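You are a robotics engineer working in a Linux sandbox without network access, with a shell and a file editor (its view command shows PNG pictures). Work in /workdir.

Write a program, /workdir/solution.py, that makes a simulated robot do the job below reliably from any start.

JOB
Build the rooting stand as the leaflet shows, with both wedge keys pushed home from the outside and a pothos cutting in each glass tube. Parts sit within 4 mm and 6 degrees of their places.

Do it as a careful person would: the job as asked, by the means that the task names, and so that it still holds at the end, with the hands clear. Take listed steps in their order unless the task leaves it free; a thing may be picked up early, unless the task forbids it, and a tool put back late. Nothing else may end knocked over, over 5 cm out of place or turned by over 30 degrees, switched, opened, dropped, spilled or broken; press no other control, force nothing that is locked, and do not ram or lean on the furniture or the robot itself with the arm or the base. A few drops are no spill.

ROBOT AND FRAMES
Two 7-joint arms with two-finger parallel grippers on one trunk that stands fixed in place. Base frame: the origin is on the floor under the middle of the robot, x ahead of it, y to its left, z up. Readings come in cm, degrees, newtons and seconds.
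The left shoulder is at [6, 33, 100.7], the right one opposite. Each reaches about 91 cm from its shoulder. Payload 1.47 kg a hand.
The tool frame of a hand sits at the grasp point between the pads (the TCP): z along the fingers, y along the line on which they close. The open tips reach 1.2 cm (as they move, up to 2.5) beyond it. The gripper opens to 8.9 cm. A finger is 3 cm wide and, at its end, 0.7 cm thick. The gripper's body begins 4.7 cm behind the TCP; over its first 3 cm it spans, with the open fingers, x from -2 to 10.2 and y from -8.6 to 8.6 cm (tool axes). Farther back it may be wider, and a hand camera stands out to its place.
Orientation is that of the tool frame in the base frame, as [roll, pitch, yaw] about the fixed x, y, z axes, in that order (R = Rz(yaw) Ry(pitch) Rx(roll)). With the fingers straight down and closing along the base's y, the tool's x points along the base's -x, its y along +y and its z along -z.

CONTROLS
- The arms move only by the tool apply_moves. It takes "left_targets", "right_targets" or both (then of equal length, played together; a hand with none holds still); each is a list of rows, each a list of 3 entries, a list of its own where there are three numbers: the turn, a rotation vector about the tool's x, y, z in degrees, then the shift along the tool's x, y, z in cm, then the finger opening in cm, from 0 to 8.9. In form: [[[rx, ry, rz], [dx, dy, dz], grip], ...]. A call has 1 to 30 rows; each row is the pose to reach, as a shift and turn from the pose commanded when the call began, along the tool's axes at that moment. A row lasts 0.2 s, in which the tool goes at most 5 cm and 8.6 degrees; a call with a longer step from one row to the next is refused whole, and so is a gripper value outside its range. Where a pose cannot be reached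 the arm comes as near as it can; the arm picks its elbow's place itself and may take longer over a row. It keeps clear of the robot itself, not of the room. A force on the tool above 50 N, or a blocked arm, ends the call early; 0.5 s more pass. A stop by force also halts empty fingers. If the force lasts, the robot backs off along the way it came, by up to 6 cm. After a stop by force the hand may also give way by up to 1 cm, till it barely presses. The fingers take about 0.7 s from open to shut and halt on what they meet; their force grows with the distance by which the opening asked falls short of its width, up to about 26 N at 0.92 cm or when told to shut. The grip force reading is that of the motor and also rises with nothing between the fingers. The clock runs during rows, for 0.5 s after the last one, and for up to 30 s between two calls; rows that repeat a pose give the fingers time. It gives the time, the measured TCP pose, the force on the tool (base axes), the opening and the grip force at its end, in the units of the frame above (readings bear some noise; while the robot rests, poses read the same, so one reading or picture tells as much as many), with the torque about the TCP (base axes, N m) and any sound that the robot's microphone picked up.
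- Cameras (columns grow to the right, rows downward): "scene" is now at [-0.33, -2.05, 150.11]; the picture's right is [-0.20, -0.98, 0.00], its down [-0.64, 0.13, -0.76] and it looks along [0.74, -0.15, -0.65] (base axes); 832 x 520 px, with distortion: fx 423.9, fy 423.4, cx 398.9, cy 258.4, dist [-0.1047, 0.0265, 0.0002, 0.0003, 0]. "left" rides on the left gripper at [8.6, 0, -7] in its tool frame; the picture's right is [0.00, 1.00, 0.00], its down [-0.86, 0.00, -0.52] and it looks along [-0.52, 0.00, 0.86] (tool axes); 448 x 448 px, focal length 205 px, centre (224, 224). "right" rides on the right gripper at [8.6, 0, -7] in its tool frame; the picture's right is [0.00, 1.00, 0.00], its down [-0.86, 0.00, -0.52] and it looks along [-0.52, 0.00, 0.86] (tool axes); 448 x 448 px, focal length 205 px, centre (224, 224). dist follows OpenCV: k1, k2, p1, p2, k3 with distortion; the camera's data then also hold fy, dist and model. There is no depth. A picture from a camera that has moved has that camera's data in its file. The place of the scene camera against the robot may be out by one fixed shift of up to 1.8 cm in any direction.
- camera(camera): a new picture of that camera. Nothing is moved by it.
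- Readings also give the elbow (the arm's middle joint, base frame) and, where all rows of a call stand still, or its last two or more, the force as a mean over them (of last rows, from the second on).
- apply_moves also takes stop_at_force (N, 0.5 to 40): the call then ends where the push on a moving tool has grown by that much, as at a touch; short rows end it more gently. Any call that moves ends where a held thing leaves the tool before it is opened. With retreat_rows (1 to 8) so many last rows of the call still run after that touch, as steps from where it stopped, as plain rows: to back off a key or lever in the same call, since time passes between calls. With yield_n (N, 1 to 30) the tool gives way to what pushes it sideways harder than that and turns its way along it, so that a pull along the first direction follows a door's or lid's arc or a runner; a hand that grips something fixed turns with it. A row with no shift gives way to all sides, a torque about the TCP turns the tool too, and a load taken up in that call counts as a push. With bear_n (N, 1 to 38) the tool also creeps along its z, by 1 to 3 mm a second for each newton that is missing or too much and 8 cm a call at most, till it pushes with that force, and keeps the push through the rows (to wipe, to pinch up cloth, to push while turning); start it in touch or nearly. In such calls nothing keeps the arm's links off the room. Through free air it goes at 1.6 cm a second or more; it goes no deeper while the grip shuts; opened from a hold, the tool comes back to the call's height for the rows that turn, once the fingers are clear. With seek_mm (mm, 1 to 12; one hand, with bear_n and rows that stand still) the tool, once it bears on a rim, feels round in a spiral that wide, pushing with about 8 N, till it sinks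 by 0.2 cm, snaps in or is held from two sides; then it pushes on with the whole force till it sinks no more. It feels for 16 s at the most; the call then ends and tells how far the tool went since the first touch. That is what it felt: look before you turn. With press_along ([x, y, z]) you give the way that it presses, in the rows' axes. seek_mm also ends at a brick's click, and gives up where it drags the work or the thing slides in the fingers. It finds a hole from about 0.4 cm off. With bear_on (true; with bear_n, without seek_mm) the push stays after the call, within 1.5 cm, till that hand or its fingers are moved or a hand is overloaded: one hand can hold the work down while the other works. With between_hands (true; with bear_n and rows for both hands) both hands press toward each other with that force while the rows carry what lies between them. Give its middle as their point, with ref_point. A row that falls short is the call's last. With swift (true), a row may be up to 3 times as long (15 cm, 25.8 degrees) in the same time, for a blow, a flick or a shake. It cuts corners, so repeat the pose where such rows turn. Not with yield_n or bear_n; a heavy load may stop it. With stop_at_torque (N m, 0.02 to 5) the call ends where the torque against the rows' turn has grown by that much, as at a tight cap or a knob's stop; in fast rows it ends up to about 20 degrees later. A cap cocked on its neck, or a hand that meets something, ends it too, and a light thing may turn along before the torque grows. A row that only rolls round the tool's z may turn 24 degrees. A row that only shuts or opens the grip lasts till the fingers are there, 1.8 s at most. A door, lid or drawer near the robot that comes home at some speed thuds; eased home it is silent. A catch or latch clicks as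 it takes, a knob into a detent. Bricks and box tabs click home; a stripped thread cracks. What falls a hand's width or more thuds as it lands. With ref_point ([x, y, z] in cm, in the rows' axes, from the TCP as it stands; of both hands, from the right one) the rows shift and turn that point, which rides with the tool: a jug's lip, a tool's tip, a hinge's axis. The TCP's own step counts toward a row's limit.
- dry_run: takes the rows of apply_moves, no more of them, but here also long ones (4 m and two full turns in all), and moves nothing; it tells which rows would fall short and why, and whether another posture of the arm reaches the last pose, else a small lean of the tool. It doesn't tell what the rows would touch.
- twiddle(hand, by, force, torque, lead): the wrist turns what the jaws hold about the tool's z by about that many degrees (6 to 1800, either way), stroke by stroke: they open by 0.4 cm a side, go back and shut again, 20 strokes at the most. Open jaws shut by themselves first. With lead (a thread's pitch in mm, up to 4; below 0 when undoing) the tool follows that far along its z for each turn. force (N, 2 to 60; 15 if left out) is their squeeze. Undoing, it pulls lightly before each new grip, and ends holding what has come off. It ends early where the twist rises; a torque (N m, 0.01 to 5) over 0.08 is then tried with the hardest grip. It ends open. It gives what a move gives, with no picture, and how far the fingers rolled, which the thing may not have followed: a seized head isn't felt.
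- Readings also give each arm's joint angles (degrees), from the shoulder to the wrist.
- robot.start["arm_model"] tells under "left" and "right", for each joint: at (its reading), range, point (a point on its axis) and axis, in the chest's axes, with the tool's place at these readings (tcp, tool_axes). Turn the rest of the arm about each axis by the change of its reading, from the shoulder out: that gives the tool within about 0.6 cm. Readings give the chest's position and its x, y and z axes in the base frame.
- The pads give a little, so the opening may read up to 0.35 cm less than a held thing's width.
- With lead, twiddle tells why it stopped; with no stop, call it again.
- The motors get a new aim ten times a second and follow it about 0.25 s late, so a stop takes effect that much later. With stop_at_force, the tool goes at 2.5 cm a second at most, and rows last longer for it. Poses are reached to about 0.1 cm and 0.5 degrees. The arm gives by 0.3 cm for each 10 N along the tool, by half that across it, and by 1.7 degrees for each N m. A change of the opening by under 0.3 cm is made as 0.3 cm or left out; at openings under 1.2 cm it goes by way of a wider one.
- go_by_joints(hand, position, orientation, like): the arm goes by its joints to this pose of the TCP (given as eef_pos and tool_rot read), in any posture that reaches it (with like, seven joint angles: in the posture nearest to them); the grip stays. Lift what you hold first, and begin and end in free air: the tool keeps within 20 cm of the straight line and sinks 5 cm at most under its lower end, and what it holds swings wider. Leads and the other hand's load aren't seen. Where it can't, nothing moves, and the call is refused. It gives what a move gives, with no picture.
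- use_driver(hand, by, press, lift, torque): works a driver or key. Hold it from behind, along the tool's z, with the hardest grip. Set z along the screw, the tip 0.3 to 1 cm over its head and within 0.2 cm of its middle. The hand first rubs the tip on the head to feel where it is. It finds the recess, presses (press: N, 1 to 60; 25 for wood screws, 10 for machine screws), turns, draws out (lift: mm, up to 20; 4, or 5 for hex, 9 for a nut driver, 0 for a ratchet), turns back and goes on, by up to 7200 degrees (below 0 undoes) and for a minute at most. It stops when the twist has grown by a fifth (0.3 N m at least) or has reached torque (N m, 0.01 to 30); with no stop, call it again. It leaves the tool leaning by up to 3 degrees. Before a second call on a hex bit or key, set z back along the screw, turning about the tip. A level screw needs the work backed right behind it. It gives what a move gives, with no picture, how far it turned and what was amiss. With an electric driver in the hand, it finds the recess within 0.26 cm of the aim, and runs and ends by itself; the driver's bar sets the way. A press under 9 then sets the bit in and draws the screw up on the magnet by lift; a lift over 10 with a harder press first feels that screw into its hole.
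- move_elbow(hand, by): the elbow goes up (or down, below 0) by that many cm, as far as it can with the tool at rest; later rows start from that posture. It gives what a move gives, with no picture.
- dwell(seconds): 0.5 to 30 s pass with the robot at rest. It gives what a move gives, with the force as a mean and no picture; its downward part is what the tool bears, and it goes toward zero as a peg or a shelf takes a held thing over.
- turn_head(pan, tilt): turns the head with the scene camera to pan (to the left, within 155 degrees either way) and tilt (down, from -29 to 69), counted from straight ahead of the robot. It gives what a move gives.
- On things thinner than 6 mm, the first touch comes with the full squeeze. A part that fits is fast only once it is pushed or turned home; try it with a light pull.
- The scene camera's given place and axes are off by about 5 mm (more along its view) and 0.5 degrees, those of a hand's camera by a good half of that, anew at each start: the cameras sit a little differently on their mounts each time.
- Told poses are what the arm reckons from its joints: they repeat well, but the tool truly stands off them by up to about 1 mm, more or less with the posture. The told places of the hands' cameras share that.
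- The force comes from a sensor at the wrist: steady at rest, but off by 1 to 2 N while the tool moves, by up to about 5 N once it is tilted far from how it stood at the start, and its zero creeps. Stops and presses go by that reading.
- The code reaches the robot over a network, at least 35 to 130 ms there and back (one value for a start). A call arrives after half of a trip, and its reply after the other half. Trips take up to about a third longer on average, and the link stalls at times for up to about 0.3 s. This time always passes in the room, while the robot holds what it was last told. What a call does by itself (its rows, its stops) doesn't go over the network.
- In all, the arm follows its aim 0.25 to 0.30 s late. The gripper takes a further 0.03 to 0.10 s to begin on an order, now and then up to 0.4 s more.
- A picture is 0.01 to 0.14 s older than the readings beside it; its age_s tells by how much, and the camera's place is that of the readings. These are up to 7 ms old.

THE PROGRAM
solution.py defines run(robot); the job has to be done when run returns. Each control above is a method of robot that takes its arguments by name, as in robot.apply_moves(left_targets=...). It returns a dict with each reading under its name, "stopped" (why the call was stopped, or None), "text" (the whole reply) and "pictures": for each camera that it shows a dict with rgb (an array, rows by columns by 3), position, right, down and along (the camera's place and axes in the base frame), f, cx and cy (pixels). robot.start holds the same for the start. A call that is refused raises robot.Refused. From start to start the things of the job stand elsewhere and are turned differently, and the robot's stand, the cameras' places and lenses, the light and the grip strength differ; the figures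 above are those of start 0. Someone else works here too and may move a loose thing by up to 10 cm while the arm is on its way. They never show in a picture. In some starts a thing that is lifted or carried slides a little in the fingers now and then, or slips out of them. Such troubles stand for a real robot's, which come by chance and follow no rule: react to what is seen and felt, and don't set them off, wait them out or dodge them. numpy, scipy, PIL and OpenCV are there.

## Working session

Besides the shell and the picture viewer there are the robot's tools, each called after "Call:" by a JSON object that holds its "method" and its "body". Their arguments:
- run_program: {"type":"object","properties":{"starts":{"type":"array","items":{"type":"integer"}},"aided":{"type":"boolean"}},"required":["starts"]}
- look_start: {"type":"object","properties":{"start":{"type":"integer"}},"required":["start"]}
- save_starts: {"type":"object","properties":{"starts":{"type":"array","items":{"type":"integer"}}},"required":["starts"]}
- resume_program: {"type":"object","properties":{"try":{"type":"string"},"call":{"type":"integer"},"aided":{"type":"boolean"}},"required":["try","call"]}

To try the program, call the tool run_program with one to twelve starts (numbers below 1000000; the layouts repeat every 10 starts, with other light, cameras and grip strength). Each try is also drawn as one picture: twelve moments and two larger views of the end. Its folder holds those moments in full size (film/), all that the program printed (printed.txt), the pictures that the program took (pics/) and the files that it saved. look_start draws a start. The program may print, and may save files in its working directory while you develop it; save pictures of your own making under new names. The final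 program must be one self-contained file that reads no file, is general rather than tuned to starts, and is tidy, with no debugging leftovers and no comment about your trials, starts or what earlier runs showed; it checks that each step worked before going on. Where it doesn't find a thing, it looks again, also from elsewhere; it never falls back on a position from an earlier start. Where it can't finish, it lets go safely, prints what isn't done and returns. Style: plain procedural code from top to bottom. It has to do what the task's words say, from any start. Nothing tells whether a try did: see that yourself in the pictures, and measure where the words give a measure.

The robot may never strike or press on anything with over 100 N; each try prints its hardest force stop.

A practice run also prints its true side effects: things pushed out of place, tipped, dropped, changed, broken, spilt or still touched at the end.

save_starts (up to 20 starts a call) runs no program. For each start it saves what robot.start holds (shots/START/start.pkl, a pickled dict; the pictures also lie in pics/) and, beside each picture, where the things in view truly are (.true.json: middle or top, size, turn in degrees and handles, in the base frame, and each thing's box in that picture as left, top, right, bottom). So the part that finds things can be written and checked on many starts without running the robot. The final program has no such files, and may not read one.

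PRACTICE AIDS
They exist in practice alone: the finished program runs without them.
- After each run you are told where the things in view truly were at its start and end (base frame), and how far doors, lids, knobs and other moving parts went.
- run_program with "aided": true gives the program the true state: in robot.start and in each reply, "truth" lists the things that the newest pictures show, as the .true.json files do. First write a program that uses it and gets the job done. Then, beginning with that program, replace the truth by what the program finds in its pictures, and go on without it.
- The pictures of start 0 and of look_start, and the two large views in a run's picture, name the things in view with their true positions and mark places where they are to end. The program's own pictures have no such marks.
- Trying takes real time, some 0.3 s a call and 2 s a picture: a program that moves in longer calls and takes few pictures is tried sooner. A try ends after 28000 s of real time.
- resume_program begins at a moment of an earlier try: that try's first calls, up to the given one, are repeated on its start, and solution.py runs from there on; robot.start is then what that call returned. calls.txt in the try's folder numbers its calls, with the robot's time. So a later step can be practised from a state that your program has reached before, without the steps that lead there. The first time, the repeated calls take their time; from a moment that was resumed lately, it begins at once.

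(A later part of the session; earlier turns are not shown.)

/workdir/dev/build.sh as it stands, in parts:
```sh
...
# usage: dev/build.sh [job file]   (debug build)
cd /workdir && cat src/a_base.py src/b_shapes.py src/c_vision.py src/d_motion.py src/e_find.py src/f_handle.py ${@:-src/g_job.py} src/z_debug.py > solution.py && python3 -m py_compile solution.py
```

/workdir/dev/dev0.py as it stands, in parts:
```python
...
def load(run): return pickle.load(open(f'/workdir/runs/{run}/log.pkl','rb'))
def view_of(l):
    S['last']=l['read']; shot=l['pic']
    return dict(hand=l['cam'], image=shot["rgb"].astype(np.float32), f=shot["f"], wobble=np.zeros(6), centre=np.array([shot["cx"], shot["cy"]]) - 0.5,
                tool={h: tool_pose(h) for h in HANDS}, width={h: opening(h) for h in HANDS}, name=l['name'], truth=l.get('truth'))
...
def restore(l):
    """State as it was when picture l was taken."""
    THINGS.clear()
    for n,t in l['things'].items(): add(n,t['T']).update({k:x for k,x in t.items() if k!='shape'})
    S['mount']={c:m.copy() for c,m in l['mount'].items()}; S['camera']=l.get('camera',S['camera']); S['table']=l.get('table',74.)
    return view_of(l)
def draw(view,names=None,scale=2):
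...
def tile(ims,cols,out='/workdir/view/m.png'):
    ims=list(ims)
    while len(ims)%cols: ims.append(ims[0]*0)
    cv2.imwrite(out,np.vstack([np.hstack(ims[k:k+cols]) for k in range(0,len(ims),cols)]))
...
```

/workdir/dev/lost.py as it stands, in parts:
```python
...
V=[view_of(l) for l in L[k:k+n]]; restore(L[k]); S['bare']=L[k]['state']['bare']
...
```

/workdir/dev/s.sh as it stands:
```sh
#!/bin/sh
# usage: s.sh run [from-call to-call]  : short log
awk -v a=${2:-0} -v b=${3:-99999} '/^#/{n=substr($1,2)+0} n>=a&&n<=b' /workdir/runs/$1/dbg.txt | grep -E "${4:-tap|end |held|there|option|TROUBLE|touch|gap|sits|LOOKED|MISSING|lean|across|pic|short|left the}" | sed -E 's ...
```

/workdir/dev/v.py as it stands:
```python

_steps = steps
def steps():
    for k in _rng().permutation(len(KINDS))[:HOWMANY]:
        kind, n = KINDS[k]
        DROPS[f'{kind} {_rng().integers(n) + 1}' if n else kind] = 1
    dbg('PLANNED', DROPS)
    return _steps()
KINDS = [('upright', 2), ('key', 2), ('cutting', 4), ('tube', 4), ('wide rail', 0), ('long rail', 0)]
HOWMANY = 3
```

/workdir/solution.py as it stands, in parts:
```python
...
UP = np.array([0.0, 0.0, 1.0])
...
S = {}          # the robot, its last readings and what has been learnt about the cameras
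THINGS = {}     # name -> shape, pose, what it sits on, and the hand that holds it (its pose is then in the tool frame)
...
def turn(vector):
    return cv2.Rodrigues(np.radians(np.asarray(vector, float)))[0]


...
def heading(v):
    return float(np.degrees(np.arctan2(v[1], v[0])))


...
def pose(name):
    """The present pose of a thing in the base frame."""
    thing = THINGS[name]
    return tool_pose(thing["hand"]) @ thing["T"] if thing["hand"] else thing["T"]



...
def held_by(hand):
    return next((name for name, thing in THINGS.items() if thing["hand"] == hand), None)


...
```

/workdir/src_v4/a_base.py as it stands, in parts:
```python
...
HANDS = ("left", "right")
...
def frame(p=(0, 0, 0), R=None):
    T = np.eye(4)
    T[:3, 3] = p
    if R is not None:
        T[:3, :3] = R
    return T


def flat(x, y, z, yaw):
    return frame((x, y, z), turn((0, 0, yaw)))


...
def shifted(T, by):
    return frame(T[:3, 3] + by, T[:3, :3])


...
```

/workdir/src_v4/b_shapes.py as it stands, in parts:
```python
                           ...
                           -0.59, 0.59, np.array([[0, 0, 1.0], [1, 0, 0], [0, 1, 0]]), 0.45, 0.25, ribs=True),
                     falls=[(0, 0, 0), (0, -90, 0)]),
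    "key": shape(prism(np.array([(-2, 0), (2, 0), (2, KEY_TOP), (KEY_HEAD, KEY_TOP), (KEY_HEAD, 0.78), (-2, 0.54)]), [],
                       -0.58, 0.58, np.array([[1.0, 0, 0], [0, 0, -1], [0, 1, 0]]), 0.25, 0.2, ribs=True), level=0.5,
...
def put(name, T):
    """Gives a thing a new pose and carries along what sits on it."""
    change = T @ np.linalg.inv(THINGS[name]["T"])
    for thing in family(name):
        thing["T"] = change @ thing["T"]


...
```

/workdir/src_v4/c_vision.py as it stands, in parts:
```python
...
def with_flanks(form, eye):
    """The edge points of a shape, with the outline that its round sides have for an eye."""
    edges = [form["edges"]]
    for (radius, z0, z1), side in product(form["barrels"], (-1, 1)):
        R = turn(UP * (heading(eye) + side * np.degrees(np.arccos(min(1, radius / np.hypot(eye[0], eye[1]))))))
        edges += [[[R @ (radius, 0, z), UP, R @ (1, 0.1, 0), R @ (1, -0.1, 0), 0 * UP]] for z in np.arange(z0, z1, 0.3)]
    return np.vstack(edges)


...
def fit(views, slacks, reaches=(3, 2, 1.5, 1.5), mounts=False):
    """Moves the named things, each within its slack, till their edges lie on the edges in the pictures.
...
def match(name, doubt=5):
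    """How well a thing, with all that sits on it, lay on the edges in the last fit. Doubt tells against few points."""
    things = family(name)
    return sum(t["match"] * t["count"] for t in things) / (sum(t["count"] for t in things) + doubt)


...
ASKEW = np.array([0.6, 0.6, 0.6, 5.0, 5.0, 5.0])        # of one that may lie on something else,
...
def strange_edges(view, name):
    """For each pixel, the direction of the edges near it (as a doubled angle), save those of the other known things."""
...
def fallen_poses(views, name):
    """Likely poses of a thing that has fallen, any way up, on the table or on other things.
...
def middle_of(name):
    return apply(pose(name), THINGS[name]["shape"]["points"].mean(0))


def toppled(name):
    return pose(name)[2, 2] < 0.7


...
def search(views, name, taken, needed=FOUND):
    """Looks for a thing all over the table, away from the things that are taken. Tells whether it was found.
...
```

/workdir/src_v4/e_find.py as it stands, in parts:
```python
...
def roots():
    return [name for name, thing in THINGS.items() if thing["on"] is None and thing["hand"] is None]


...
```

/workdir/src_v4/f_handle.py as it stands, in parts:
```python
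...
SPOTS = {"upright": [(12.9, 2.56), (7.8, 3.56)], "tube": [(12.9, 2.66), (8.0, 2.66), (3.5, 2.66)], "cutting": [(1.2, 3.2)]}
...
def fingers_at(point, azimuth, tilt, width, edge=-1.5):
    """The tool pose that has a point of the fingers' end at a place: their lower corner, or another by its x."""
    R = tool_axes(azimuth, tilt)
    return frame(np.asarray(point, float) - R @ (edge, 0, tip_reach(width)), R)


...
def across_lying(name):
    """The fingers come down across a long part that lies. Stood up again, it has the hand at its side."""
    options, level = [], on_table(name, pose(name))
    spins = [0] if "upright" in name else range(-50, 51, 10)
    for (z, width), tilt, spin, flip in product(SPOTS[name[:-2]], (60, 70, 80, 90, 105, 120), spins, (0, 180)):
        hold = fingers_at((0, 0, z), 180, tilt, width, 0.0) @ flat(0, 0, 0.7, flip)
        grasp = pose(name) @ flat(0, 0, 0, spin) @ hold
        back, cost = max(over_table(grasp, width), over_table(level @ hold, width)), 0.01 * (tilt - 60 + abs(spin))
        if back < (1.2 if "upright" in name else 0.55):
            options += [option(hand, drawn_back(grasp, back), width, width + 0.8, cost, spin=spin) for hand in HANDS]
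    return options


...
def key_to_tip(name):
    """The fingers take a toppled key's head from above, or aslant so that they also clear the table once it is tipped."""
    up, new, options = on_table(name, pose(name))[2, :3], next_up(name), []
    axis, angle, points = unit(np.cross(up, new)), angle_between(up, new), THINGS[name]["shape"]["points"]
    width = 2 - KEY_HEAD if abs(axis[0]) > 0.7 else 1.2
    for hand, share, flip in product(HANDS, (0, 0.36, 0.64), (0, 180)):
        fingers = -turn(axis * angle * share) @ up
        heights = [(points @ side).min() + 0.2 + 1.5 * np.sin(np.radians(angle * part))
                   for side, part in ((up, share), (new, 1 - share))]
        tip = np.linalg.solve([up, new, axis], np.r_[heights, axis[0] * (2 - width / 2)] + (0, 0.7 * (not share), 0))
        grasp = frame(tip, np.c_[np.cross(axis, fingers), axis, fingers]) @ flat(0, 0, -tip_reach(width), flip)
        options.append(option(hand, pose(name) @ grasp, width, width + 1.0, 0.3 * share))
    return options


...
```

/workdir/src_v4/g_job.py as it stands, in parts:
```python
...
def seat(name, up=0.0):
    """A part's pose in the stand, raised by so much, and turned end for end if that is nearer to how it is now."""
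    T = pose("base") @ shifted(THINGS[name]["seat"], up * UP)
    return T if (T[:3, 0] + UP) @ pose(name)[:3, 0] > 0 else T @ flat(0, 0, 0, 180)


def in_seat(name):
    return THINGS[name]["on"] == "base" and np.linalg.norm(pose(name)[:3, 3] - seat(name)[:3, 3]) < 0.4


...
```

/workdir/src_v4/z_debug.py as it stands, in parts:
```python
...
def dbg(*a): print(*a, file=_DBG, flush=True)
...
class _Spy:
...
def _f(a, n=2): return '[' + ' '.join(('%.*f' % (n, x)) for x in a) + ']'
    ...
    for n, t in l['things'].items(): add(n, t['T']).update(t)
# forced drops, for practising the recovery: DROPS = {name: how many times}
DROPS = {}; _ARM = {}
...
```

```bash
cd /workdir && cat dev/see.py dev/lost.py; dev/s.sh 023_start127 0 99999 "FORCED|LOOKED|TROUBLE|pic" | head -20; dev/s.sh 023_start121 380 99999 "FORCED|LOOKED|TROUBLE|pic" | tail -12
```

```text
# usage: see.py run scale cols pic[:x0,y0,x1,y1][r] ...   (r = raw, no overlay); state is that of the next picture where there is one
exec(open('/workdir/dev/dev0.py').read())
L=load(sys.argv[1]); sc=float(sys.argv[2]); ims=[]
for a in sys.argv[4:]:
    raw=a.endswith('r'); a=a.rstrip('r'); k,*c=a.split(':'); v=restore(L[int(k)])
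    if raw: THINGS.clear()
    im=draw(v,scale=sc)
    x0,y0,x1,y1=[int(int(q)*sc) for q in (c[0].split(',') if c else (0,0,448,390))]
    im=im[y0:y1,x0:x1].copy(); cv2.putText(im,k,(4,16),0,.5,(0,255,255),1); ims.append(im)
H=max(i.shape[0] for i in ims);W=max(i.shape[1] for i in ims)
tile([np.pad(i,((0,H-i.shape[0]),(0,W-i.shape[1]),(0,0))) for i in ims],int(sys.argv[3]))
# lost.py run pic name : search again from the three (or n) pictures from pic on, with the logged state; then the best option
exec(open('/workdir/dev/dev0.py').read()); exec(open('/workdir/src/g_job.py').read())
def dbg(*a): print(*a)
def _f(a,n=2): return np.round(a,n)
L=load(sys.argv[1]); k=int(sys.argv[2]); name=sys.argv[3]; n=int(sys.argv[4]) if len(sys.argv)>4 else 3
V=[view_of(l) for l in L[k:k+n]]; restore(L[k]); S['bare']=L[k]['state']['bare']
t0=time.process_time(); print(search(V,name,[x for x in roots() if x!=name]),S['trials'][:5],time.process_time()-t0); t=THINGS[name]; f=t['shape']
c=apply(t['T'],(f['low']+f['high'])/2); print(c,'tilt',angle_between(t['T'][:3,2],UP),[(x['centre'],x['tilt']) for x in V[0]['truth']+V[-1]['truth'] if x['name']==TRUE[name.rstrip(' 1234')] and np.linalg.norm(c-x['centre'])<5])
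if 'seat' in t: print('direct',best_option(name,[seat(name),seat(name,3)]) is not None)
def shift_aside(name,near,pull,turns): print('lay out', free_place(name,near,pull,turns).round(1))
try: lay_out(name,90)
except Trouble as e: print(e)
tile([draw(v,[name],1.2) for v in V],3)
#5 r000 #7 r001 #9 r002 #13 l003 #16 l004 #19 l005 #23 l006 #27 l007 #28 r008 #33 l009 #35 l010 #38 l011 FORCED DROP long rail 13 17
TROUBLE the long rail slipped out of the fingers
#47 l012 #50 l013 #53 l014 LOOKED FOR long rail False [(0.78, None, [57.3, 8.5, 75.3]), (0.78, None, [57.3, 8.5, 75.3]), (0.61, None, [57.3, 13.3, 75.3]), (0.61, None, [57.3, 13.3, 75.3])] [
#58 l015 #60 l016 #63 l017 #65 l018 #70 l019 #75 l020 #77 l021 #80 l022 #81 r023 FORCED DROP upright 1 4 18
TROUBLE the upright 1 slipped out of the fingers
#90 l024 #93 l025 #96 l026 #100 r027 #102 r028 #104 r029 #107 l030 #110 l031 #113 l032 #117 r033 #119 r034 #121 r035 LOOKED FOR upright 1 True [(0.37, None, [68.6, 2.0, 74.6]), (0.35, None, 
TROUBLE the upright 1 was not found
#125 l036 #128 l037 #131 l038 #133 l039 #136 l040 #139 l041 #143 r042 #145 r043 #147 r044 #150 l045 #153 l046 #156 l047 #160 r048 #162 r049 #164 r050 LOOKED FOR upright 1 True [(0.34, None, 
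#166 r051 #168 r052 #170 r053 #174 l054 #177 l055 #180 l056 #184 r057 #186 r058 #188 r059 #191 l060 #194 l061 #197 l062 #201 r063 #203 r064 #205 r065 LOOKED FOR upright 1 True [(0.35, None, 
TROUBLE the upright 1 was not found
#209 l066 #212 l067 #215 l068 #219 r069 #221 r070 #223 r071 #226 l072 #229 l073 #232 l074 #236 r075 #238 r076 #240 r077 LOOKED FOR upright 1 True [(0.44, None, [68.0, 1.3, 74.6]), (0.4, None
TROUBLE the upright 1 was not found
#244 l078 #247 l079 #250 l080 #254 r081 #256 r082 #258 r083 #262 l084 #265 l085 #268 l086 #272 r087 #274 r088 #276 r089 #279 l090 #282 l091 #285 l092 #289 r093 #291 r094 #293 r095 LOOKED FOR
TROUBLE the upright 1 was not found
#297 l096 #300 l097 #303 l098 #307 r099 #309 r100 #311 r101 #314 l102 #317 l103 #320 l104 #324 r105 #326 r106 #328 r107 LOOKED FOR upright 1 True [(0.35, None, [68.3, 1.9, 74.6]), (0.34, Non
TROUBLE the upright 1 was not found
#380 r095 #389 r096 #393 r097 #395 r098 #398 r099 #400 r100 #409 r101 #413 r102 #415 r103 #418 r104 FORCED DROP cutting 3 6 27
TROUBLE the cutting 3 slipped out of the fingers
#427 r105 #431 r106 #435 r107 #443 l108 #447 l109 #451 l110 #458 r111 #462 r112 #466 r113 LOOKED FOR cutting 3 False [(0.48, None, [67.2, -13.6, 75.5]), (0.47, None, [67.0, -13.6, 75.4]), (0
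TROUBLE the cutting 3 cannot be reached
#473 l114 #477 l115 #481 l116 #488 r117 #492 r118 #496 r119 TROUBLE the cutting 3 cannot be reached
TROUBLE the cutting 3 cannot be reached
#503 l120 #507 l121 #511 l122 #518 r123 #522 r124 #526 r125 TROUBLE the cutting 3 cannot be reached
TROUBLE the cutting 3 cannot be reached
```

```bash
cd /workdir && python3 dev/see.py 023_start127 1.3 3 24r 25r 29r && cp view/m.png view/a.png && python3 dev/see.py 023_start121 1.3 3 105r 106 107 && python3 -c "
import cv2,numpy as np
cv2.imwrite('/workdir/view/m.png',np.vstack([cv2.imread('/workdir/view/a.png'),cv2.imread('/workdir/view/m.png')]))"; python3 - <<'EOF'
import pickle
L=pickle.load(open('/workdir/runs/023_start127/log.pkl','rb'))
print([t for t in L[25]['truth'] if 'upright' in t['name']])
EOF
```

```text
[{'name': 'stepped upright', 'centre': [71.5, 33.3, 81.7], 'size': [1.2, 5.2, 14.9], 'yaw': -84.0, 'tilt': 0, 'foot_top_z': [74.3, 89.2]}, {'name': 'stepped upright', 'centre': [61.0, 14.2, 77.9], 'size': [1.2, 5.2, 14.9], 'yaw': -83.0, 'tilt': 102, 'foot_top_z': [73.7, 82.0]}]
```

View /workdir/view/m.png

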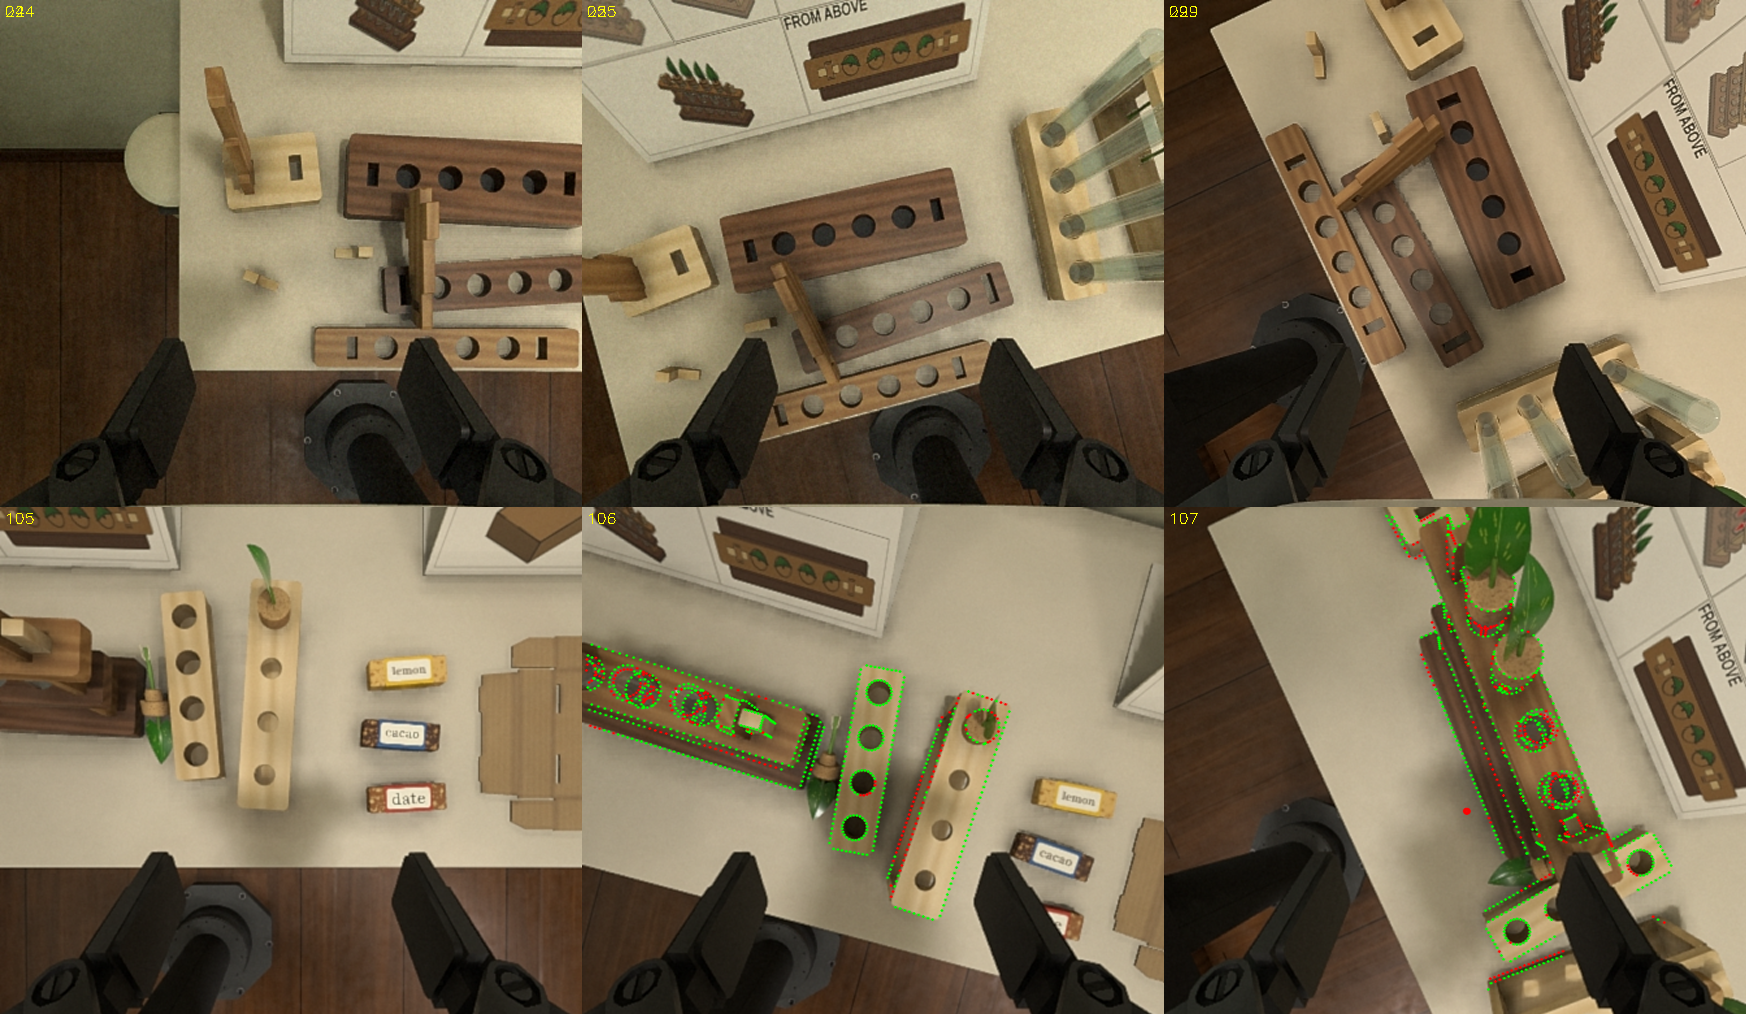

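```bash
cd /workdir && python3 - <<'EOF'
p='src/c_vision.py'; s=open(p).read()
old='''        R = turn(UP * (heading(eye) + side * np.degrees(np.arccos(min(1, radius / np.hypot(eye[0], eye[1]))))))
'''
new='''        R = turn(UP * (heading(eye) + side * np.degrees(np.arccos(radius / max(radius, np.hypot(*eye[:2]))))))
'''
assert old in s; open(p,'w').write(s.replace(old,new))
p='src/z_debug.py'; s=open(p).read()
a=s.index('# forced drops'); 
s=s[:a]; open(p,'w').write(s)
open('dev/v.py','w').write('''
# forced drops, for practising the recovery: DROPS = {name: at which moving call while it is held}
DROPS = {}
def _rng():
    if 'rng' not in globals(): globals()['rng'] = np.random.default_rng(int(1e3 * abs(np.sum(S['robot'].start['pictures']['left']['rgb'][::7, ::7]))) % 2**31)
    return rng
def _apply_moves(self, **kw):
    key = [k for k in kw if k.endswith('_targets')][0]; rows = kw[key]; name = held_by(key[:-8])
    def call(**kw):
        self.n += 1; self.reply = self._r.apply_moves(**kw); return self.reply
    if name not in DROPS or len(rows) < 3 or S.get('doing') in SKIP: return call(**kw)
    DROPS[name] -= 1
    if DROPS[name] > 0: return call(**kw)
    del DROPS[name]; w = THINGS[name]['way']['width']; k = int(_rng().integers(0, len(rows) - 1))
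    dbg('FORCED DROP', name, k, len(rows), _f(pose(name)[:3, 3]), rows[k][1])
    call(**dict(kw, **{key: [r if i < k else [r[0], r[1], w + 0.5] for i, r in enumerate(rows[:k + 3])]}))
    return dict(call(**{key: [[[0, 0, 0], [0, 0, 0], rows[0][2]]]}), stopped='the held thing left the tool')
_Spy.apply_moves = _apply_moves
_attempt = attempt
def attempt(step, name):
    S['doing'] = step.__name__; _attempt(step, name)
_steps = steps
def steps():
    for k in _rng().permutation(len(KINDS))[:HOWMANY]:
        kind, n, calls = KINDS[k]
        DROPS[f'{kind} {_rng().integers(n) + 1}' if n else kind] = int(_rng().choice(calls))
    dbg('PLANNED', DROPS)
    return _steps()
KINDS = [('upright', 2, (1, 3, 4)), ('key', 2, (1, 3, 4, 5, 6)), ('cutting', 4, (1, 3, 4)), ('tube', 4, (1, 3, 4)), ('wide rail', 0, (3, 3, 4, 5)), ('long rail', 0, (2, 3, 3, 4))]
SKIP = ['bring_near']
HOWMANY = 4
''')
EOF
dev/build.sh && cat dev/v.py >> solution.py
```

```text
(no output)
```

Call:
{"method": "run_program", "body": {"starts": [130,133,135,136,139], "aided": true}}

```text
start 130: the program ran to its end; ended at 765 s after 481 calls; force stops 0; side effects: none; picture: runs/024_start130/film.png
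truly, at the start (base frame, cm): stand base middle [70.0, 6.4, 75.2], turned -91.0 degrees; stepped upright middle [71.5, 32.1, 81.7], turned -85.0 degrees; wedge key middle [60.5, 22.4, 75.2], turned -118.0 degrees; stepped upright middle [72.0, 26.5, 81.7], turned -85.0 degrees; wedge key middle [56.8, 34.0, 75.2], turned 88.0 degrees; wide rail middle [56.8, 4.7, 74.7], turned -92.0 degrees; long rail middle [79.6, 1.4, 74.7], turned -92.0 degrees; glass tube middle [53.9, -14.6, 81.3], turned -95.0 degrees; pothos cutting middle [61.7, -31.2, 82.4], turned -22.0 degrees; glass tube middle [59.3, -15.1, 81.3], turned -95.0 degrees; pothos cutting middle [67.1, -31.3, 82.4], turned 18.0 degrees; glass tube middle [64.7, -15.6, 81.3], turned -95.0 degrees; pothos cutting middle [72.5, -31.5, 82.4], turned -7.0 degrees; glass tube middle [70.1, -16.1, 81.3], turned -95.0 degrees; pothos cutting middle [77.9, -31.7, 82.4], turned 8.0 degrees; brown box right front ear middle [54.9, -61.3, 74.1], turned to -0.0 degrees (shut 90.0, open 0.0)
truly, at the end (base frame, cm): stand base middle [70.0, 6.4, 75.2], turned -91.0 degrees; stepped upright middle [70.2, 17.6, 82.3], turned -91.0 degrees; wedge key middle [69.8, -5.1, 88.1], turned -91.0 degrees; stepped upright middle [69.8, -4.8, 82.3], turned -91.0 degrees; wedge key middle [70.2, 17.8, 88.1], turned 89.0 degrees; wide rail middle [70.0, 6.4, 80.5], turned -91.0 degrees; long rail middle [70.0, 6.4, 86.2], turned -91.0 degrees; glass tube middle [70.1, 13.5, 81.5], turned -94.0 degrees; pothos cutting middle [70.1, 13.6, 89.3], turned -23.0 degrees; glass tube middle [70.0, 8.8, 81.5], turned -91.0 degrees; pothos cutting middle [70.0, 8.9, 89.3], turned 18.0 degrees; glass tube middle [70.0, 4.0, 81.5], turned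 -91.0 degrees; pothos cutting middle [69.9, 4.0, 89.3], turned -9.0 degrees; glass tube middle [69.8, -0.8, 81.5], turned -91.0 degrees; pothos cutting middle [69.8, -0.8, 89.3], turned 11.0 degrees; cutting holder middle [69.8, -31.4, 77.7], turned -92.0 degrees
truly, parts that move: brown box right front ear turns from 90 (shut) to 0 (open) degrees: -0 at the start, -0 to -0 on the way, -0 at the end
Try 1: the upright 2 slipped out of the fingers
Try 1: the key 1 slipped out of the fingers
Try 1: the cutting 4 slipped out of the fingers
The rooting stand is built.

start 133: the program ran to its end; ended at 343 s after 227 calls; force stops 0; side effects: none; picture: runs/024_start133/film.png
truly, at the start (base frame, cm): stand base middle [69.8, 4.5, 75.2], turned -93.0 degrees; stepped upright middle [70.3, 34.7, 81.7], turned -70.0 degrees; wedge key middle [59.3, 23.7, 75.2], turned -83.0 degrees; stepped upright middle [72.2, 29.4, 81.7], turned -70.0 degrees; wedge key middle [62.2, 36.2, 75.2], turned 118.0 degrees; wide rail middle [55.2, 6.1, 74.7], turned -100.0 degrees; long rail middle [81.3, 5.7, 74.7], turned -88.0 degrees; glass tube middle [52.6, -16.8, 81.3], turned -89.0 degrees; pothos cutting middle [60.2, -30.1, 82.4], turned -24.0 degrees; glass tube middle [58.0, -16.7, 81.3], turned -89.0 degrees; pothos cutting middle [65.6, -30.4, 82.4], turned 16.0 degrees; glass tube middle [63.4, -16.6, 81.3], turned -89.0 degrees; pothos cutting middle [71.0, -30.8, 82.4], turned -9.0 degrees; glass tube middle [68.8, -16.5, 81.3], turned -89.0 degrees; pothos cutting middle [76.4, -31.2, 82.4], turned 6.0 degrees; brown box right front ear middle [54.9, -61.3, 74.1], turned to -0.0 degrees (shut 90.0, open 0.0)
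truly, at the end (base frame, cm): stand base middle [69.8, 4.5, 75.2], turned -93.0 degrees; stepped upright middle [70.5, 15.7, 82.3], turned -93.0 degrees; wedge key middle [58.9, -9.4, 74.6], turned -22.0 degrees; stepped upright middle [69.2, -6.7, 82.3], turned -93.0 degrees; wedge key middle [62.2, 36.2, 75.2], turned 118.0 degrees; wide rail middle [69.9, 4.5, 80.5], turned -93.0 degrees; long rail middle [69.9, 4.6, 86.2], turned -93.0 degrees; glass tube middle [52.6, -16.8, 81.3], turned -89.0 degrees; pothos cutting middle [60.2, -30.1, 82.4], turned -24.0 degrees; glass tube middle [58.0, -16.7, 81.3], turned -89.0 degrees; pothos cutting middle [65.6, -30.4, 82.4], turned 16.0 degrees; glass tube middle [63.4, -16.6, 81.3], turned -89.0 degrees; pothos cutting middle [71.0, -30.8, 82.4], turned -9.0 degrees; glass tube middle [68.8, -16.5, 81.3], turned -89.0 degrees; pothos cutting middle [76.4, -31.2, 82.4], turned 6.0 degrees; cutting holder middle [68.3, -30.6, 77.7], turned -94.0 degrees
truly, parts that move: brown box right front ear turns from 90 (shut) to 0 (open) degrees: -0 at the start, -0 to -0 on the way, -0 at the end
Try 1: the key 2 slipped out of the fingers
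Try 2: the key 2 cannot be reached
Try 3: the key 2 cannot be reached
Try 4: the key 2 cannot be reached
Try 5: the key 2 cannot be reached
Try 6: the key 2 cannot be reached
Stopped: the key 2 is not in its place. Not done: key 2, key 1, tube 1, tube 2, tube 3, tube 4, cutting 1, cutting 2, cutting 3, cutting 4.

start 135: the program ran to its end; ended at 754 s after 474 calls; force stops 0; side effects: none; picture: runs/024_start135/film.png
truly, at the start (base frame, cm): stand base middle [70.2, 5.9, 75.2], turned -89.0 degrees; stepped upright middle [69.1, 32.1, 81.7], turned -81.0 degrees; wedge key middle [56.2, 26.8, 75.2], turned -108.0 degrees; stepped upright middle [69.9, 26.6, 81.7], turned -81.0 degrees; wedge key middle [60.4, 23.6, 75.2], turned 87.0 degrees; wide rail middle [56.8, 5.7, 74.7], turned -93.0 degrees; long rail middle [81.2, 8.2, 74.7], turned -95.0 degrees; glass tube middle [56.1, -14.2, 81.3], turned -104.0 degrees; pothos cutting middle [64.1, -29.3, 82.4], turned -34.0 degrees; glass tube middle [61.3, -15.6, 81.3], turned -104.0 degrees; pothos cutting middle [69.3, -30.6, 82.4], turned 6.0 degrees; glass tube middle [66.5, -16.9, 81.3], turned -104.0 degrees; pothos cutting middle [74.6, -31.9, 82.4], turned -19.0 degrees; glass tube middle [71.8, -18.3, 81.3], turned -104.0 degrees; pothos cutting middle [79.8, -33.2, 82.4], turned -4.0 degrees; brown box right front ear middle [54.9, -61.3, 74.1], turned to -0.0 degrees (shut 90.0, open 0.0)
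truly, at the end (base frame, cm): stand base middle [70.2, 5.9, 75.2], turned -89.0 degrees; stepped upright middle [70.1, 17.1, 82.3], turned -89.0 degrees; wedge key middle [70.2, -5.6, 88.1], turned -90.0 degrees; stepped upright middle [70.3, -5.4, 82.3], turned -90.0 degrees; wedge key middle [70.1, 17.3, 88.1], turned 90.0 degrees; wide rail middle [70.2, 5.8, 80.5], turned -90.0 degrees; long rail middle [70.2, 5.9, 86.2], turned -90.0 degrees; glass tube middle [70.1, 13.1, 81.5], turned -89.0 degrees; pothos cutting middle [70.1, 13.0, 89.3], turned -19.0 degrees; glass tube middle [70.2, 8.2, 81.5], turned -90.0 degrees; pothos cutting middle [70.2, 8.3, 89.3], turned 10.0 degrees; glass tube middle [70.2, 3.4, 81.5], turned -89.0 degrees; pothos cutting middle [70.2, 3.5, 89.3], turned -6.0 degrees; glass tube middle [70.2, -1.3, 81.5], turned -90.0 degrees; pothos cutting middle [70.2, -1.3, 89.3], turned 11.0 degrees; cutting holder middle [72.0, -31.2, 77.7], turned -104.0 degrees
truly, parts that move: brown box right front ear turns from 90 (shut) to 0 (open) degrees: -0 at the start, -0 to -0 on the way, -0 at the end
Try 1: the wide rail slipped out of the fingers
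Try 1: the long rail slipped out of the fingers
Try 1: the key 2 slipped out of the fingers
The rooting stand is built.

start 136: the program ran to its end; ended at 817 s after 546 calls; force stops 0; side effects: none; picture: runs/024_start136/film.png
truly, at the start (base frame, cm): stand base middle [71.2, 7.3, 75.2], turned -87.0 degrees; stepped upright middle [71.6, 32.0, 81.7], turned -86.0 degrees; wedge key middle [54.5, 24.6, 75.2], turned -95.0 degrees; stepped upright middle [71.9, 26.4, 81.7], turned -86.0 degrees; wedge key middle [63.0, 36.0, 75.2], turned 55.0 degrees; wide rail middle [57.6, 3.1, 74.7], turned -96.0 degrees; long rail middle [81.8, 4.3, 74.7], turned -91.0 degrees; glass tube middle [57.0, -16.0, 81.3], turned -93.0 degrees; pothos cutting middle [61.3, -31.4, 82.4], turned 2.0 degrees; glass tube middle [62.3, -16.3, 81.3], turned -93.0 degrees; pothos cutting middle [66.3, -29.4, 82.4], turned 42.0 degrees; glass tube middle [67.7, -16.6, 81.3], turned -93.0 degrees; pothos cutting middle [71.3, -27.3, 82.4], turned 17.0 degrees; glass tube middle [73.1, -16.9, 81.3], turned -93.0 degrees; pothos cutting middle [76.3, -25.3, 82.4], turned 32.0 degrees; brown box right front ear middle [54.9, -61.3, 74.1], turned to -0.0 degrees (shut 90.0, open 0.0)
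truly, at the end (base frame, cm): stand base middle [71.2, 7.3, 75.2], turned -87.0 degrees; stepped upright middle [70.6, 18.5, 82.3], turned -87.0 degrees; wedge key middle [71.8, -4.0, 88.1], turned -87.0 degrees; stepped upright middle [71.8, -3.8, 82.3], turned -87.0 degrees; wedge key middle [70.5, 18.7, 88.1], turned 93.0 degrees; wide rail middle [71.2, 7.3, 80.5], turned -87.0 degrees; long rail middle [71.2, 7.3, 86.2], turned -87.0 degrees; glass tube middle [70.8, 14.5, 81.5], turned -87.0 degrees; pothos cutting middle [70.8, 14.5, 89.3], turned -17.0 degrees; glass tube middle [71.1, 9.6, 81.5], turned -87.0 degrees; pothos cutting middle [71.0, 9.7, 89.3], turned 23.0 degrees; glass tube middle [71.3, 4.9, 81.5], turned -87.0 degrees; pothos cutting middle [71.3, 5.0, 89.3], turned -4.0 degrees; glass tube middle [71.6, 0.2, 81.5], turned -87.0 degrees; pothos cutting middle [71.5, 0.2, 89.3], turned 14.0 degrees; cutting holder middle [68.8, -28.3, 77.7], turned -68.0 degrees
truly, parts that move: brown box right front ear turns from 90 (shut) to 0 (open) degrees: -0 at the start, -0 to -0 on the way, -0 at the end
Try 1: the base has been moved
Try 1: the upright 1 slid in the fingers and was put back
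Try 2: the upright 1 slipped out of the fingers
Try 1: the wide rail slipped out of the fingers
Try 1: the cutting 4 slipped out of the fingers
The rooting stand is built.

start 139: the program ran to its end; ended at 761 s after 485 calls; force stops 0; side effects: none; picture: runs/024_start139/film.png
truly, at the start (base frame, cm): stand base middle [71.8, 8.3, 75.2], turned -89.0 degrees; stepped upright middle [78.7, 33.4, 81.7], turned -120.0 degrees; wedge key middle [56.2, 26.1, 75.2], turned -123.0 degrees; stepped upright middle [75.8, 28.6, 81.7], turned -120.0 degrees; wedge key middle [51.9, 19.0, 75.2], turned 78.0 degrees; wide rail middle [60.0, 4.2, 74.7], turned -83.0 degrees; long rail middle [81.7, -1.8, 74.7], turned -90.0 degrees; glass tube middle [57.4, -14.1, 81.3], turned -89.0 degrees; pothos cutting middle [58.5, -28.6, 82.4], turned -11.0 degrees; glass tube middle [62.8, -14.0, 81.3], turned -89.0 degrees; pothos cutting middle [63.8, -27.7, 82.4], turned 29.0 degrees; glass tube middle [68.2, -13.9, 81.3], turned -89.0 degrees; pothos cutting middle [69.1, -26.9, 82.4], turned 4.0 degrees; glass tube middle [73.6, -13.8, 81.3], turned -89.0 degrees; pothos cutting middle [74.5, -26.0, 82.4], turned 19.0 degrees; cutting holder middle [66.5, -27.3, 77.7], turned -81.0 degrees
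truly, at the end (base frame, cm): stand base middle [71.8, 8.3, 75.2], turned -89.0 degrees; stepped upright middle [71.7, 19.4, 82.3], turned -89.0 degrees; wedge key middle [72.0, -3.2, 88.1], turned -89.0 degrees; stepped upright middle [72.0, -3.0, 82.3], turned -89.0 degrees; wedge key middle [71.7, 19.6, 88.1], turned 91.0 degrees; wide rail middle [71.8, 8.2, 80.5], turned -89.0 degrees; long rail middle [71.8, 8.2, 86.2], turned -89.0 degrees; glass tube middle [71.7, 15.4, 81.5], turned -90.0 degrees; pothos cutting middle [71.7, 15.5, 89.3], turned -19.0 degrees; glass tube middle [71.8, 10.6, 81.5], turned -89.0 degrees; pothos cutting middle [71.8, 10.7, 89.3], turned 17.0 degrees; glass tube middle [71.9, 5.8, 81.5], turned -89.0 degrees; pothos cutting middle [71.8, 5.8, 89.3], turned -6.0 degrees; glass tube middle [71.9, 1.0, 81.5], turned -127.0 degrees; pothos cutting middle [71.9, 0.9, 89.3], turned 12.0 degrees; cutting holder middle [66.5, -27.3, 77.7], turned -81.0 degrees
Try 1: the long rail slipped out of the fingers
Try 1: the key 1 slipped out of the fingers
Try 2: the key 1 slipped out of the fingers
The rooting stand is built.
```

```bash
cd /workdir && python3 - <<'EOF'
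def sub(p,old,new):
    s=open(p).read(); assert old in s,(p,old); open(p,'w').write(s.replace(old,new))
sub('src/f_handle.py','product(HANDS, (0, 0.36, 0.64), (0, 180))','product(HANDS, (-0.3, 0, 0.36, 0.64), (0, 180))')
sub('src/f_handle.py','''        heights = [(points @ side).min() + 0.2 + 1.5 * np.sin(np.radians(angle * part))
                   for side, part in ((up, share), (new, 1 - share))]
        tip = np.linalg.solve([up, new, axis], np.r_[heights, axis[0] * (2 - width / 2)] + (0, 0.7 * (not share), 0))
''','''        low, far = ((points @ side).min() + 0.2 + 1.5 * abs(np.sin(np.radians(angle * part)))
                    for side, part in ((up, share), (new, 1 - share)))
        far += (0.7 - 1.5 * share) * (share <= 0)
        tip = np.linalg.solve([up, new, axis], [low, far, axis[0] * (2 - width / 2)])
''')
sub('src/f_handle.py','width + 1.0, 0.3 * share))','width + 1.0, 0.3 * abs(share)))')
sub('src/b_shapes.py','falls=[(0, 0, 0), (0, -90, 0)]),\n    "key"','falls=[(0, 0, 0), (0, -90, 0), (98, 0, 0)]),\n    "key"')
sub('src/f_handle.py','''    spins = [0] if "upright" in name else range(-50, 51, 10)
    for (z, width), tilt, spin, flip in product(SPOTS[name[:-2]], (60, 70, 80, 90, 105, 120), spins, (0, 180)):
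        hold = fingers_at((0, 0, z), 180, tilt, width, 0.0) @ flat(0, 0, 0.7, flip)
''','''    spots = SPOTS[name[:-2]] if level[2, 0] > 0.5 else [(11.5, 1.2), (8.0, 1.2)]    # else an upright lies on its edge
    spins = [0] if "upright" in name else range(-50, 51, 10)
    for (z, width), tilt, spin, flip in product(spots, (60, 70, 80, 90, 105, 120), spins, (0, 180)):
        hold = fingers_at((0, 0, z), heading(-level[2]), tilt, width, 0.0) @ flat(0, 0, 0.7, flip)
''')
sub('src/g_job.py','''    """A part's pose in the stand, raised by so much, and turned end for end if that is nearer to how it is now."""
    T = pose("base") @ shifted(THINGS[name]["seat"], up * UP)
    return T if (T[:3, 0] + UP) @ pose(name)[:3, 0] > 0 else T @ flat(0, 0, 0, 180)
''','''    """A part's pose in the stand, raised by so much, and turned end for end if that is nearer to how it is now.

    Of a part that lies, the side that is now up, where the hand will be, is to face the robot.
    """
    T, now = pose("base") @ shifted(THINGS[name]["seat"], up * UP), pose(name)
    suits = (T[:3, 0] + UP) @ now[:3, 0] - 3 * T[0, 1] * now[2, 1] * toppled(name)
    return T if suits > 0 else T @ flat(0, 0, 0, 180)
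''')
EOF
python3 dev/lost.py 023_start127 24 "upright 1"; dev/s.sh 024_start133 0 9999 "FORCED|LOOKED|pic" | tail -4 | cut -c1-150; python3 dev/mock.py 4 dropkey
```

```text
False [(0.37, None, [70.2, 10.8, 77.2]), (0.33, None, [68.5, 12.6, 81.5]), (0.33, None, [68.7, 12.4, 81.2]), (0.33, None, [69.0, -1.8, 78.0]), (0.31, None, [68.8, 12.5, 80.8])] 3.9042166640000002
[ 71.31  14.08 -92.56] tilt 0.00011459665254114654 []
direct False
the upright 1 cannot be reached
#5 r000 #7 r001 #9 r002 #13 l003 #16 l004 #19 l005 #23 l006 #27 l007 #28 r008 #31 l009 #33 l010 #36 l011 #38 l012 #43 l013 #47 l014 #49 l015 #52 l016 
#99 l032 #104 l033 #106 l034 #109 l035 #111 l036 #121 l037 #125 l038 #127 l039 #130 l040 #132 l041 #140 l042 #145 l043 #147 l044 #150 l045 #152 l046 #
#175 r051 #177 r052 #180 r053 LOOKED FOR key 2 False [(0.77, None, [59.3, -8.2, 74.6]), (0.77, None, [59.3, -8.2, 74.6]), (0.76, None, [59.3, -8.2, 74
#186 l054 #190 l055 #194 l056 #198 r057 #200 r058 #203 r059 #208 l060 #212 l061 #216 l062 #220 r063 #222 r064 #225 r065 
54 1 (('key 2', 4, 72, [65.8, 16.3]), 1) [('TROUBLE', ('fit_key', 'key 2'), 'the key 2 cannot be reached')]
47 1 (('key 2', 5, 20, [57.9, 6.7]), 1) [('TROUBLE', ('fit_key', 'key 2'), 'the key 2 cannot be reached')]
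48 1 (('key 2', 3, 27, [59.6, -2.0]), 2) [('TROUBLE', ('fit_key', 'key 2'), 'the key 2 cannot be reached')]
42 2 (('key 1', 2, -148, [62.5, 11.7]), 2) [('reach', ('fit_key', 'key 1'), 65.0)]
47 2 (('key 2', 1, -176, [55.2, 9.2]), 1) [('reach', ('fit_key', 'key 2'), 64.9)]
46 3 (('key 2', 1, 141, [58.5, 21.1]), 2) [('reach', ('fit_key', 'key 2'), 65.0)]
40 4 (('key 1', 2, -140, [62.2, -0.3]), 3) [('reach', ('fit_key', 'key 1'), 65.2)]
42 4 (('key 1', 5, -17, [57.9, 26.6]), 2) [('reach', ('fit_key', 'key 1'), 64.8)]
46 4 (('key 2', 5, -81, [61.9, 29.1]), 2) [('reach', ('fit_key', 'key 2'), 64.9)]
9 of 40 lay-outs (first: no event) [ 2  2  9 17  8  2]
```

```bash
cd /workdir && cat > /tmp/t.py <<'EOF'
exec(open('/workdir/dev/dev0.py').read()); exec(open('/workdir/src/g_job.py').read())
def _f(a,n=2): return np.round(a,n)
L=load('023_start127'); V=[view_of(l) for l in L[24:30]]; restore(L[24]); S['bare']=L[24]['state']['bare']; name='upright 1'
best=[]
for yaw in (-83,-93,-73):
  for dz in (0,0.5):
    T=frame((61,14.2,77.9+dz),turn(yaw*UP)@turn((102,0,0)))@frame((0,0,-7.44)); put(name,T)
    fit(V[:3],{name:ASKEW},(5,3,2,1.5)); best.append((match(name,35),pose(name)))
print([round(b[0],2) for b in best]); put(name,max(best,key=lambda b:b[0])[1]); print(middle_of(name), pose(name).round(2))
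tile([draw(v,[name],1.2) for v in V[:3]],3)
T0=pose(name)
for k in range(3):
    put(name,L[24]['things'][name]['T']); P=fallen_poses(V[:3],name); print([round(float(np.linalg.norm(T[:3,3]-T0[:3,3])),1) for T in P])
EOF
python3 /tmp/t.py; python3 dev/lost.py 024_start133 51 "key 2"
```

```text
[0.79, 0.8, 0.42, 0.4, 0.36, 0.4]
[60.71 14.09 77.8 ] [[ 0.12 -0.22 -0.97 68.23]
 [-0.99  0.01 -0.13 15.08]
 [ 0.04  0.98 -0.21 79.46]
 [ 0.    0.    0.    1.  ]]
[8.4, 8.0, 12.9, 9.3, 12.7, 12.7, 12.8, 17.2, 6.7, 17.3, 13.1, 12.4, 21.8, 11.9, 12.5]
[9.9, 8.8, 9.0, 9.5, 9.9, 27.4, 27.2, 27.6, 26.9, 13.4, 14.1, 13.8, 13.9, 14.8, 13.4]
[11.1, 9.5, 9.3, 9.1, 10.4, 15.5, 15.6, 13.3, 18.0, 5.2, 11.3, 11.2, 12.0, 11.9, 11.2]
True [(0.77, None, [59.3, -8.2, 74.6]), (0.77, None, [59.3, -8.2, 74.6]), (0.77, None, [59.3, -8.2, 74.6]), (0.77, None, [59.3, -8.2, 74.6]), (0.69, None, [59.3, -8.2, 74.6])] 7.466348499
[58.85 -9.34 74.59] tilt 90.00125885834417 [([58.9, -9.4, 74.6], 90), ([58.9, -9.4, 74.6], 90)]
the key 2 cannot be reached
```

```bash
cd /workdir && cat > /tmp/t.py <<'EOF'
exec(open('/workdir/dev/dev0.py').read()); exec(open('/workdir/src/g_job.py').read())
def _f(a,n=2): return np.round(a,n)
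import multiprocessing as mp; cv2.setNumThreads(1)
def work(a):
    run,k,n,name=a
    L=load(run); V=[view_of(l) for l in L[k:k+n]]; restore(L[k]); S['bare']=L[k]['state']['bare']
    ok=search(V,name,[x for x in roots() if x!=name]); return ok,S['trials'][0][0],middle_of(name).round(0).tolist() if ok else ''
with mp.Pool(2) as p:
    print(p.map(work,[('023_start127',k,n,'upright 1') for k,n in ((24,3),(24,6),(27,6),(30,6))*3]))
    print(p.map(work,[('020_start92',k,n,'upright 1') for k,n in ((18,3),(18,6),(21,6),(24,6))*2]))
EOF
OMP_NUM_THREADS=1 python3 /tmp/t.py
```

```text
[(False, 0.36, ''), (False, 0.39, ''), (False, 0.33, ''), (False, 0.35, ''), (False, 0.39, ''), (False, 0.34, ''), (False, 0.35, ''), (False, 0.37, ''), (False, 0.33, ''), (False, 0.4, ''), (False, 0.32, ''), (False, 0.35, '')]
[(False, 0.32, ''), (False, 0.35, ''), (False, 0.3, ''), (False, 0.38, ''), (False, 0.33, ''), (False, 0.3, ''), (False, 0.32, ''), (True, 0.45, [68.0, 7.0, 75.0])]
```

```bash
cd /workdir && cat dev/fall.py; cat > /tmp/t.py <<'EOF'
exec(open('/workdir/dev/dev0.py').read())
ims=[]
for run,k,k0 in (('023_start127',24,3),('023_start127',25,4),('020_start92',19,4)):
    L=load(run); v0=view_of(L[k0]); v=restore(L[k])
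    lg=lambda v: np.log(cv2.GaussianBlur(v["image"], (0, 0), 0.7) + 25)
    a,b=lg(v),lg(v0); k3=np.ones((3,3))
    d=np.maximum(np.maximum(a-cv2.dilate(b,k3),cv2.erode(b,k3)-a),0).sum(2)
    f=np.linalg.norm(strange_edges(v,'upright 1'),axis=2)
    m=cv2.dilate(np.float32(cv2.medianBlur(d,3)>0.1),np.ones((5,5)))
    ims+=[v['image'][:390,:,::-1].astype(np.uint8)]+[cv2.cvtColor(np.uint8(np.clip(x,0,1)*255),cv2.COLOR_GRAY2BGR)[:390] for x in (d*3,f,f*m)]
tile(ims,4)
EOF
python3 /tmp/t.py
```

```text
# the search for fallen things on logged drops
exec(open('/workdir/dev/dev0.py').read())
import re,glob
def cases(run):
    for line in open(f'/workdir/runs/{run}/dbg.txt'):
        m=re.match(r'DATA (.*?) (\d+) \[(.*)\]',line)
        if m: yield run,m.group(1),int(m.group(2)),np.array([float(x) for x in m.group(3).split()])
C=[c for p in sys.argv[1].split(',') for f in sorted(glob.glob(f'/workdir/runs/{p}*')) for c in cases(f.split('/')[-1]) if len(sys.argv)<3 or re.search(sys.argv[2],c[1])]
ims=[]; found={}
for run,name,k,near in C:
    L=load(run); V=[restore(l) for l in L[k:k+3]]; t=THINGS[name]; S['bare']=L[k]['state']['bare']
    for x in THINGS.values():
        if not isinstance(x.get('slots'),list): x['slots']=[]
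    for (r,n),T in found.items():
        if r==run and n not in THINGS: add(n,T)
    if t['on']: t['slots']=[(t['on'],inverse(pose(t['on']))@t['T'])]
    t.update(on=None,lost=True,T=flat(*near[:2],-100,90))
    t0=time.process_time(); ok=search(V,name,[n for n in roots() if n!=name]); dt=time.process_time()-t0
    if ok: found[run,name]=t['T']
    f=t['shape']; c=apply(t['T'],(f['low']+f['high'])/2)
    tr=[x for v in V for x in v['truth'] if x['name']==TRUE[name.rstrip(' 1234')]]; b=min(tr,key=lambda x:np.linalg.norm(c-x['centre']))
    rival=[x[0] for x in S['trials'] if np.linalg.norm(np.array(x[2])-S['trials'][0][2])>2][:1]
    print(run[-2:],name,ok,t['on'],S['trials'][0][0],'rival',rival,c.round(1),'tilt %.0f'%angle_between(t['T'][:3,2],UP),'| true',b['centre'],b['tilt'],'t %.1f'%dt)
    v=max(V,key=lambda v:len(visible_edges(v,t)[0])); px=project(v,c[None])[0]; im=draw(v,[name],2)
    im=np.pad(im,((200,200),(200,200),(0,0))); x,y=np.clip((px*2+200).astype(int),130,1160); ims.append(im[y-130:y+130,x-130:x+130])
tile(ims,5)
```

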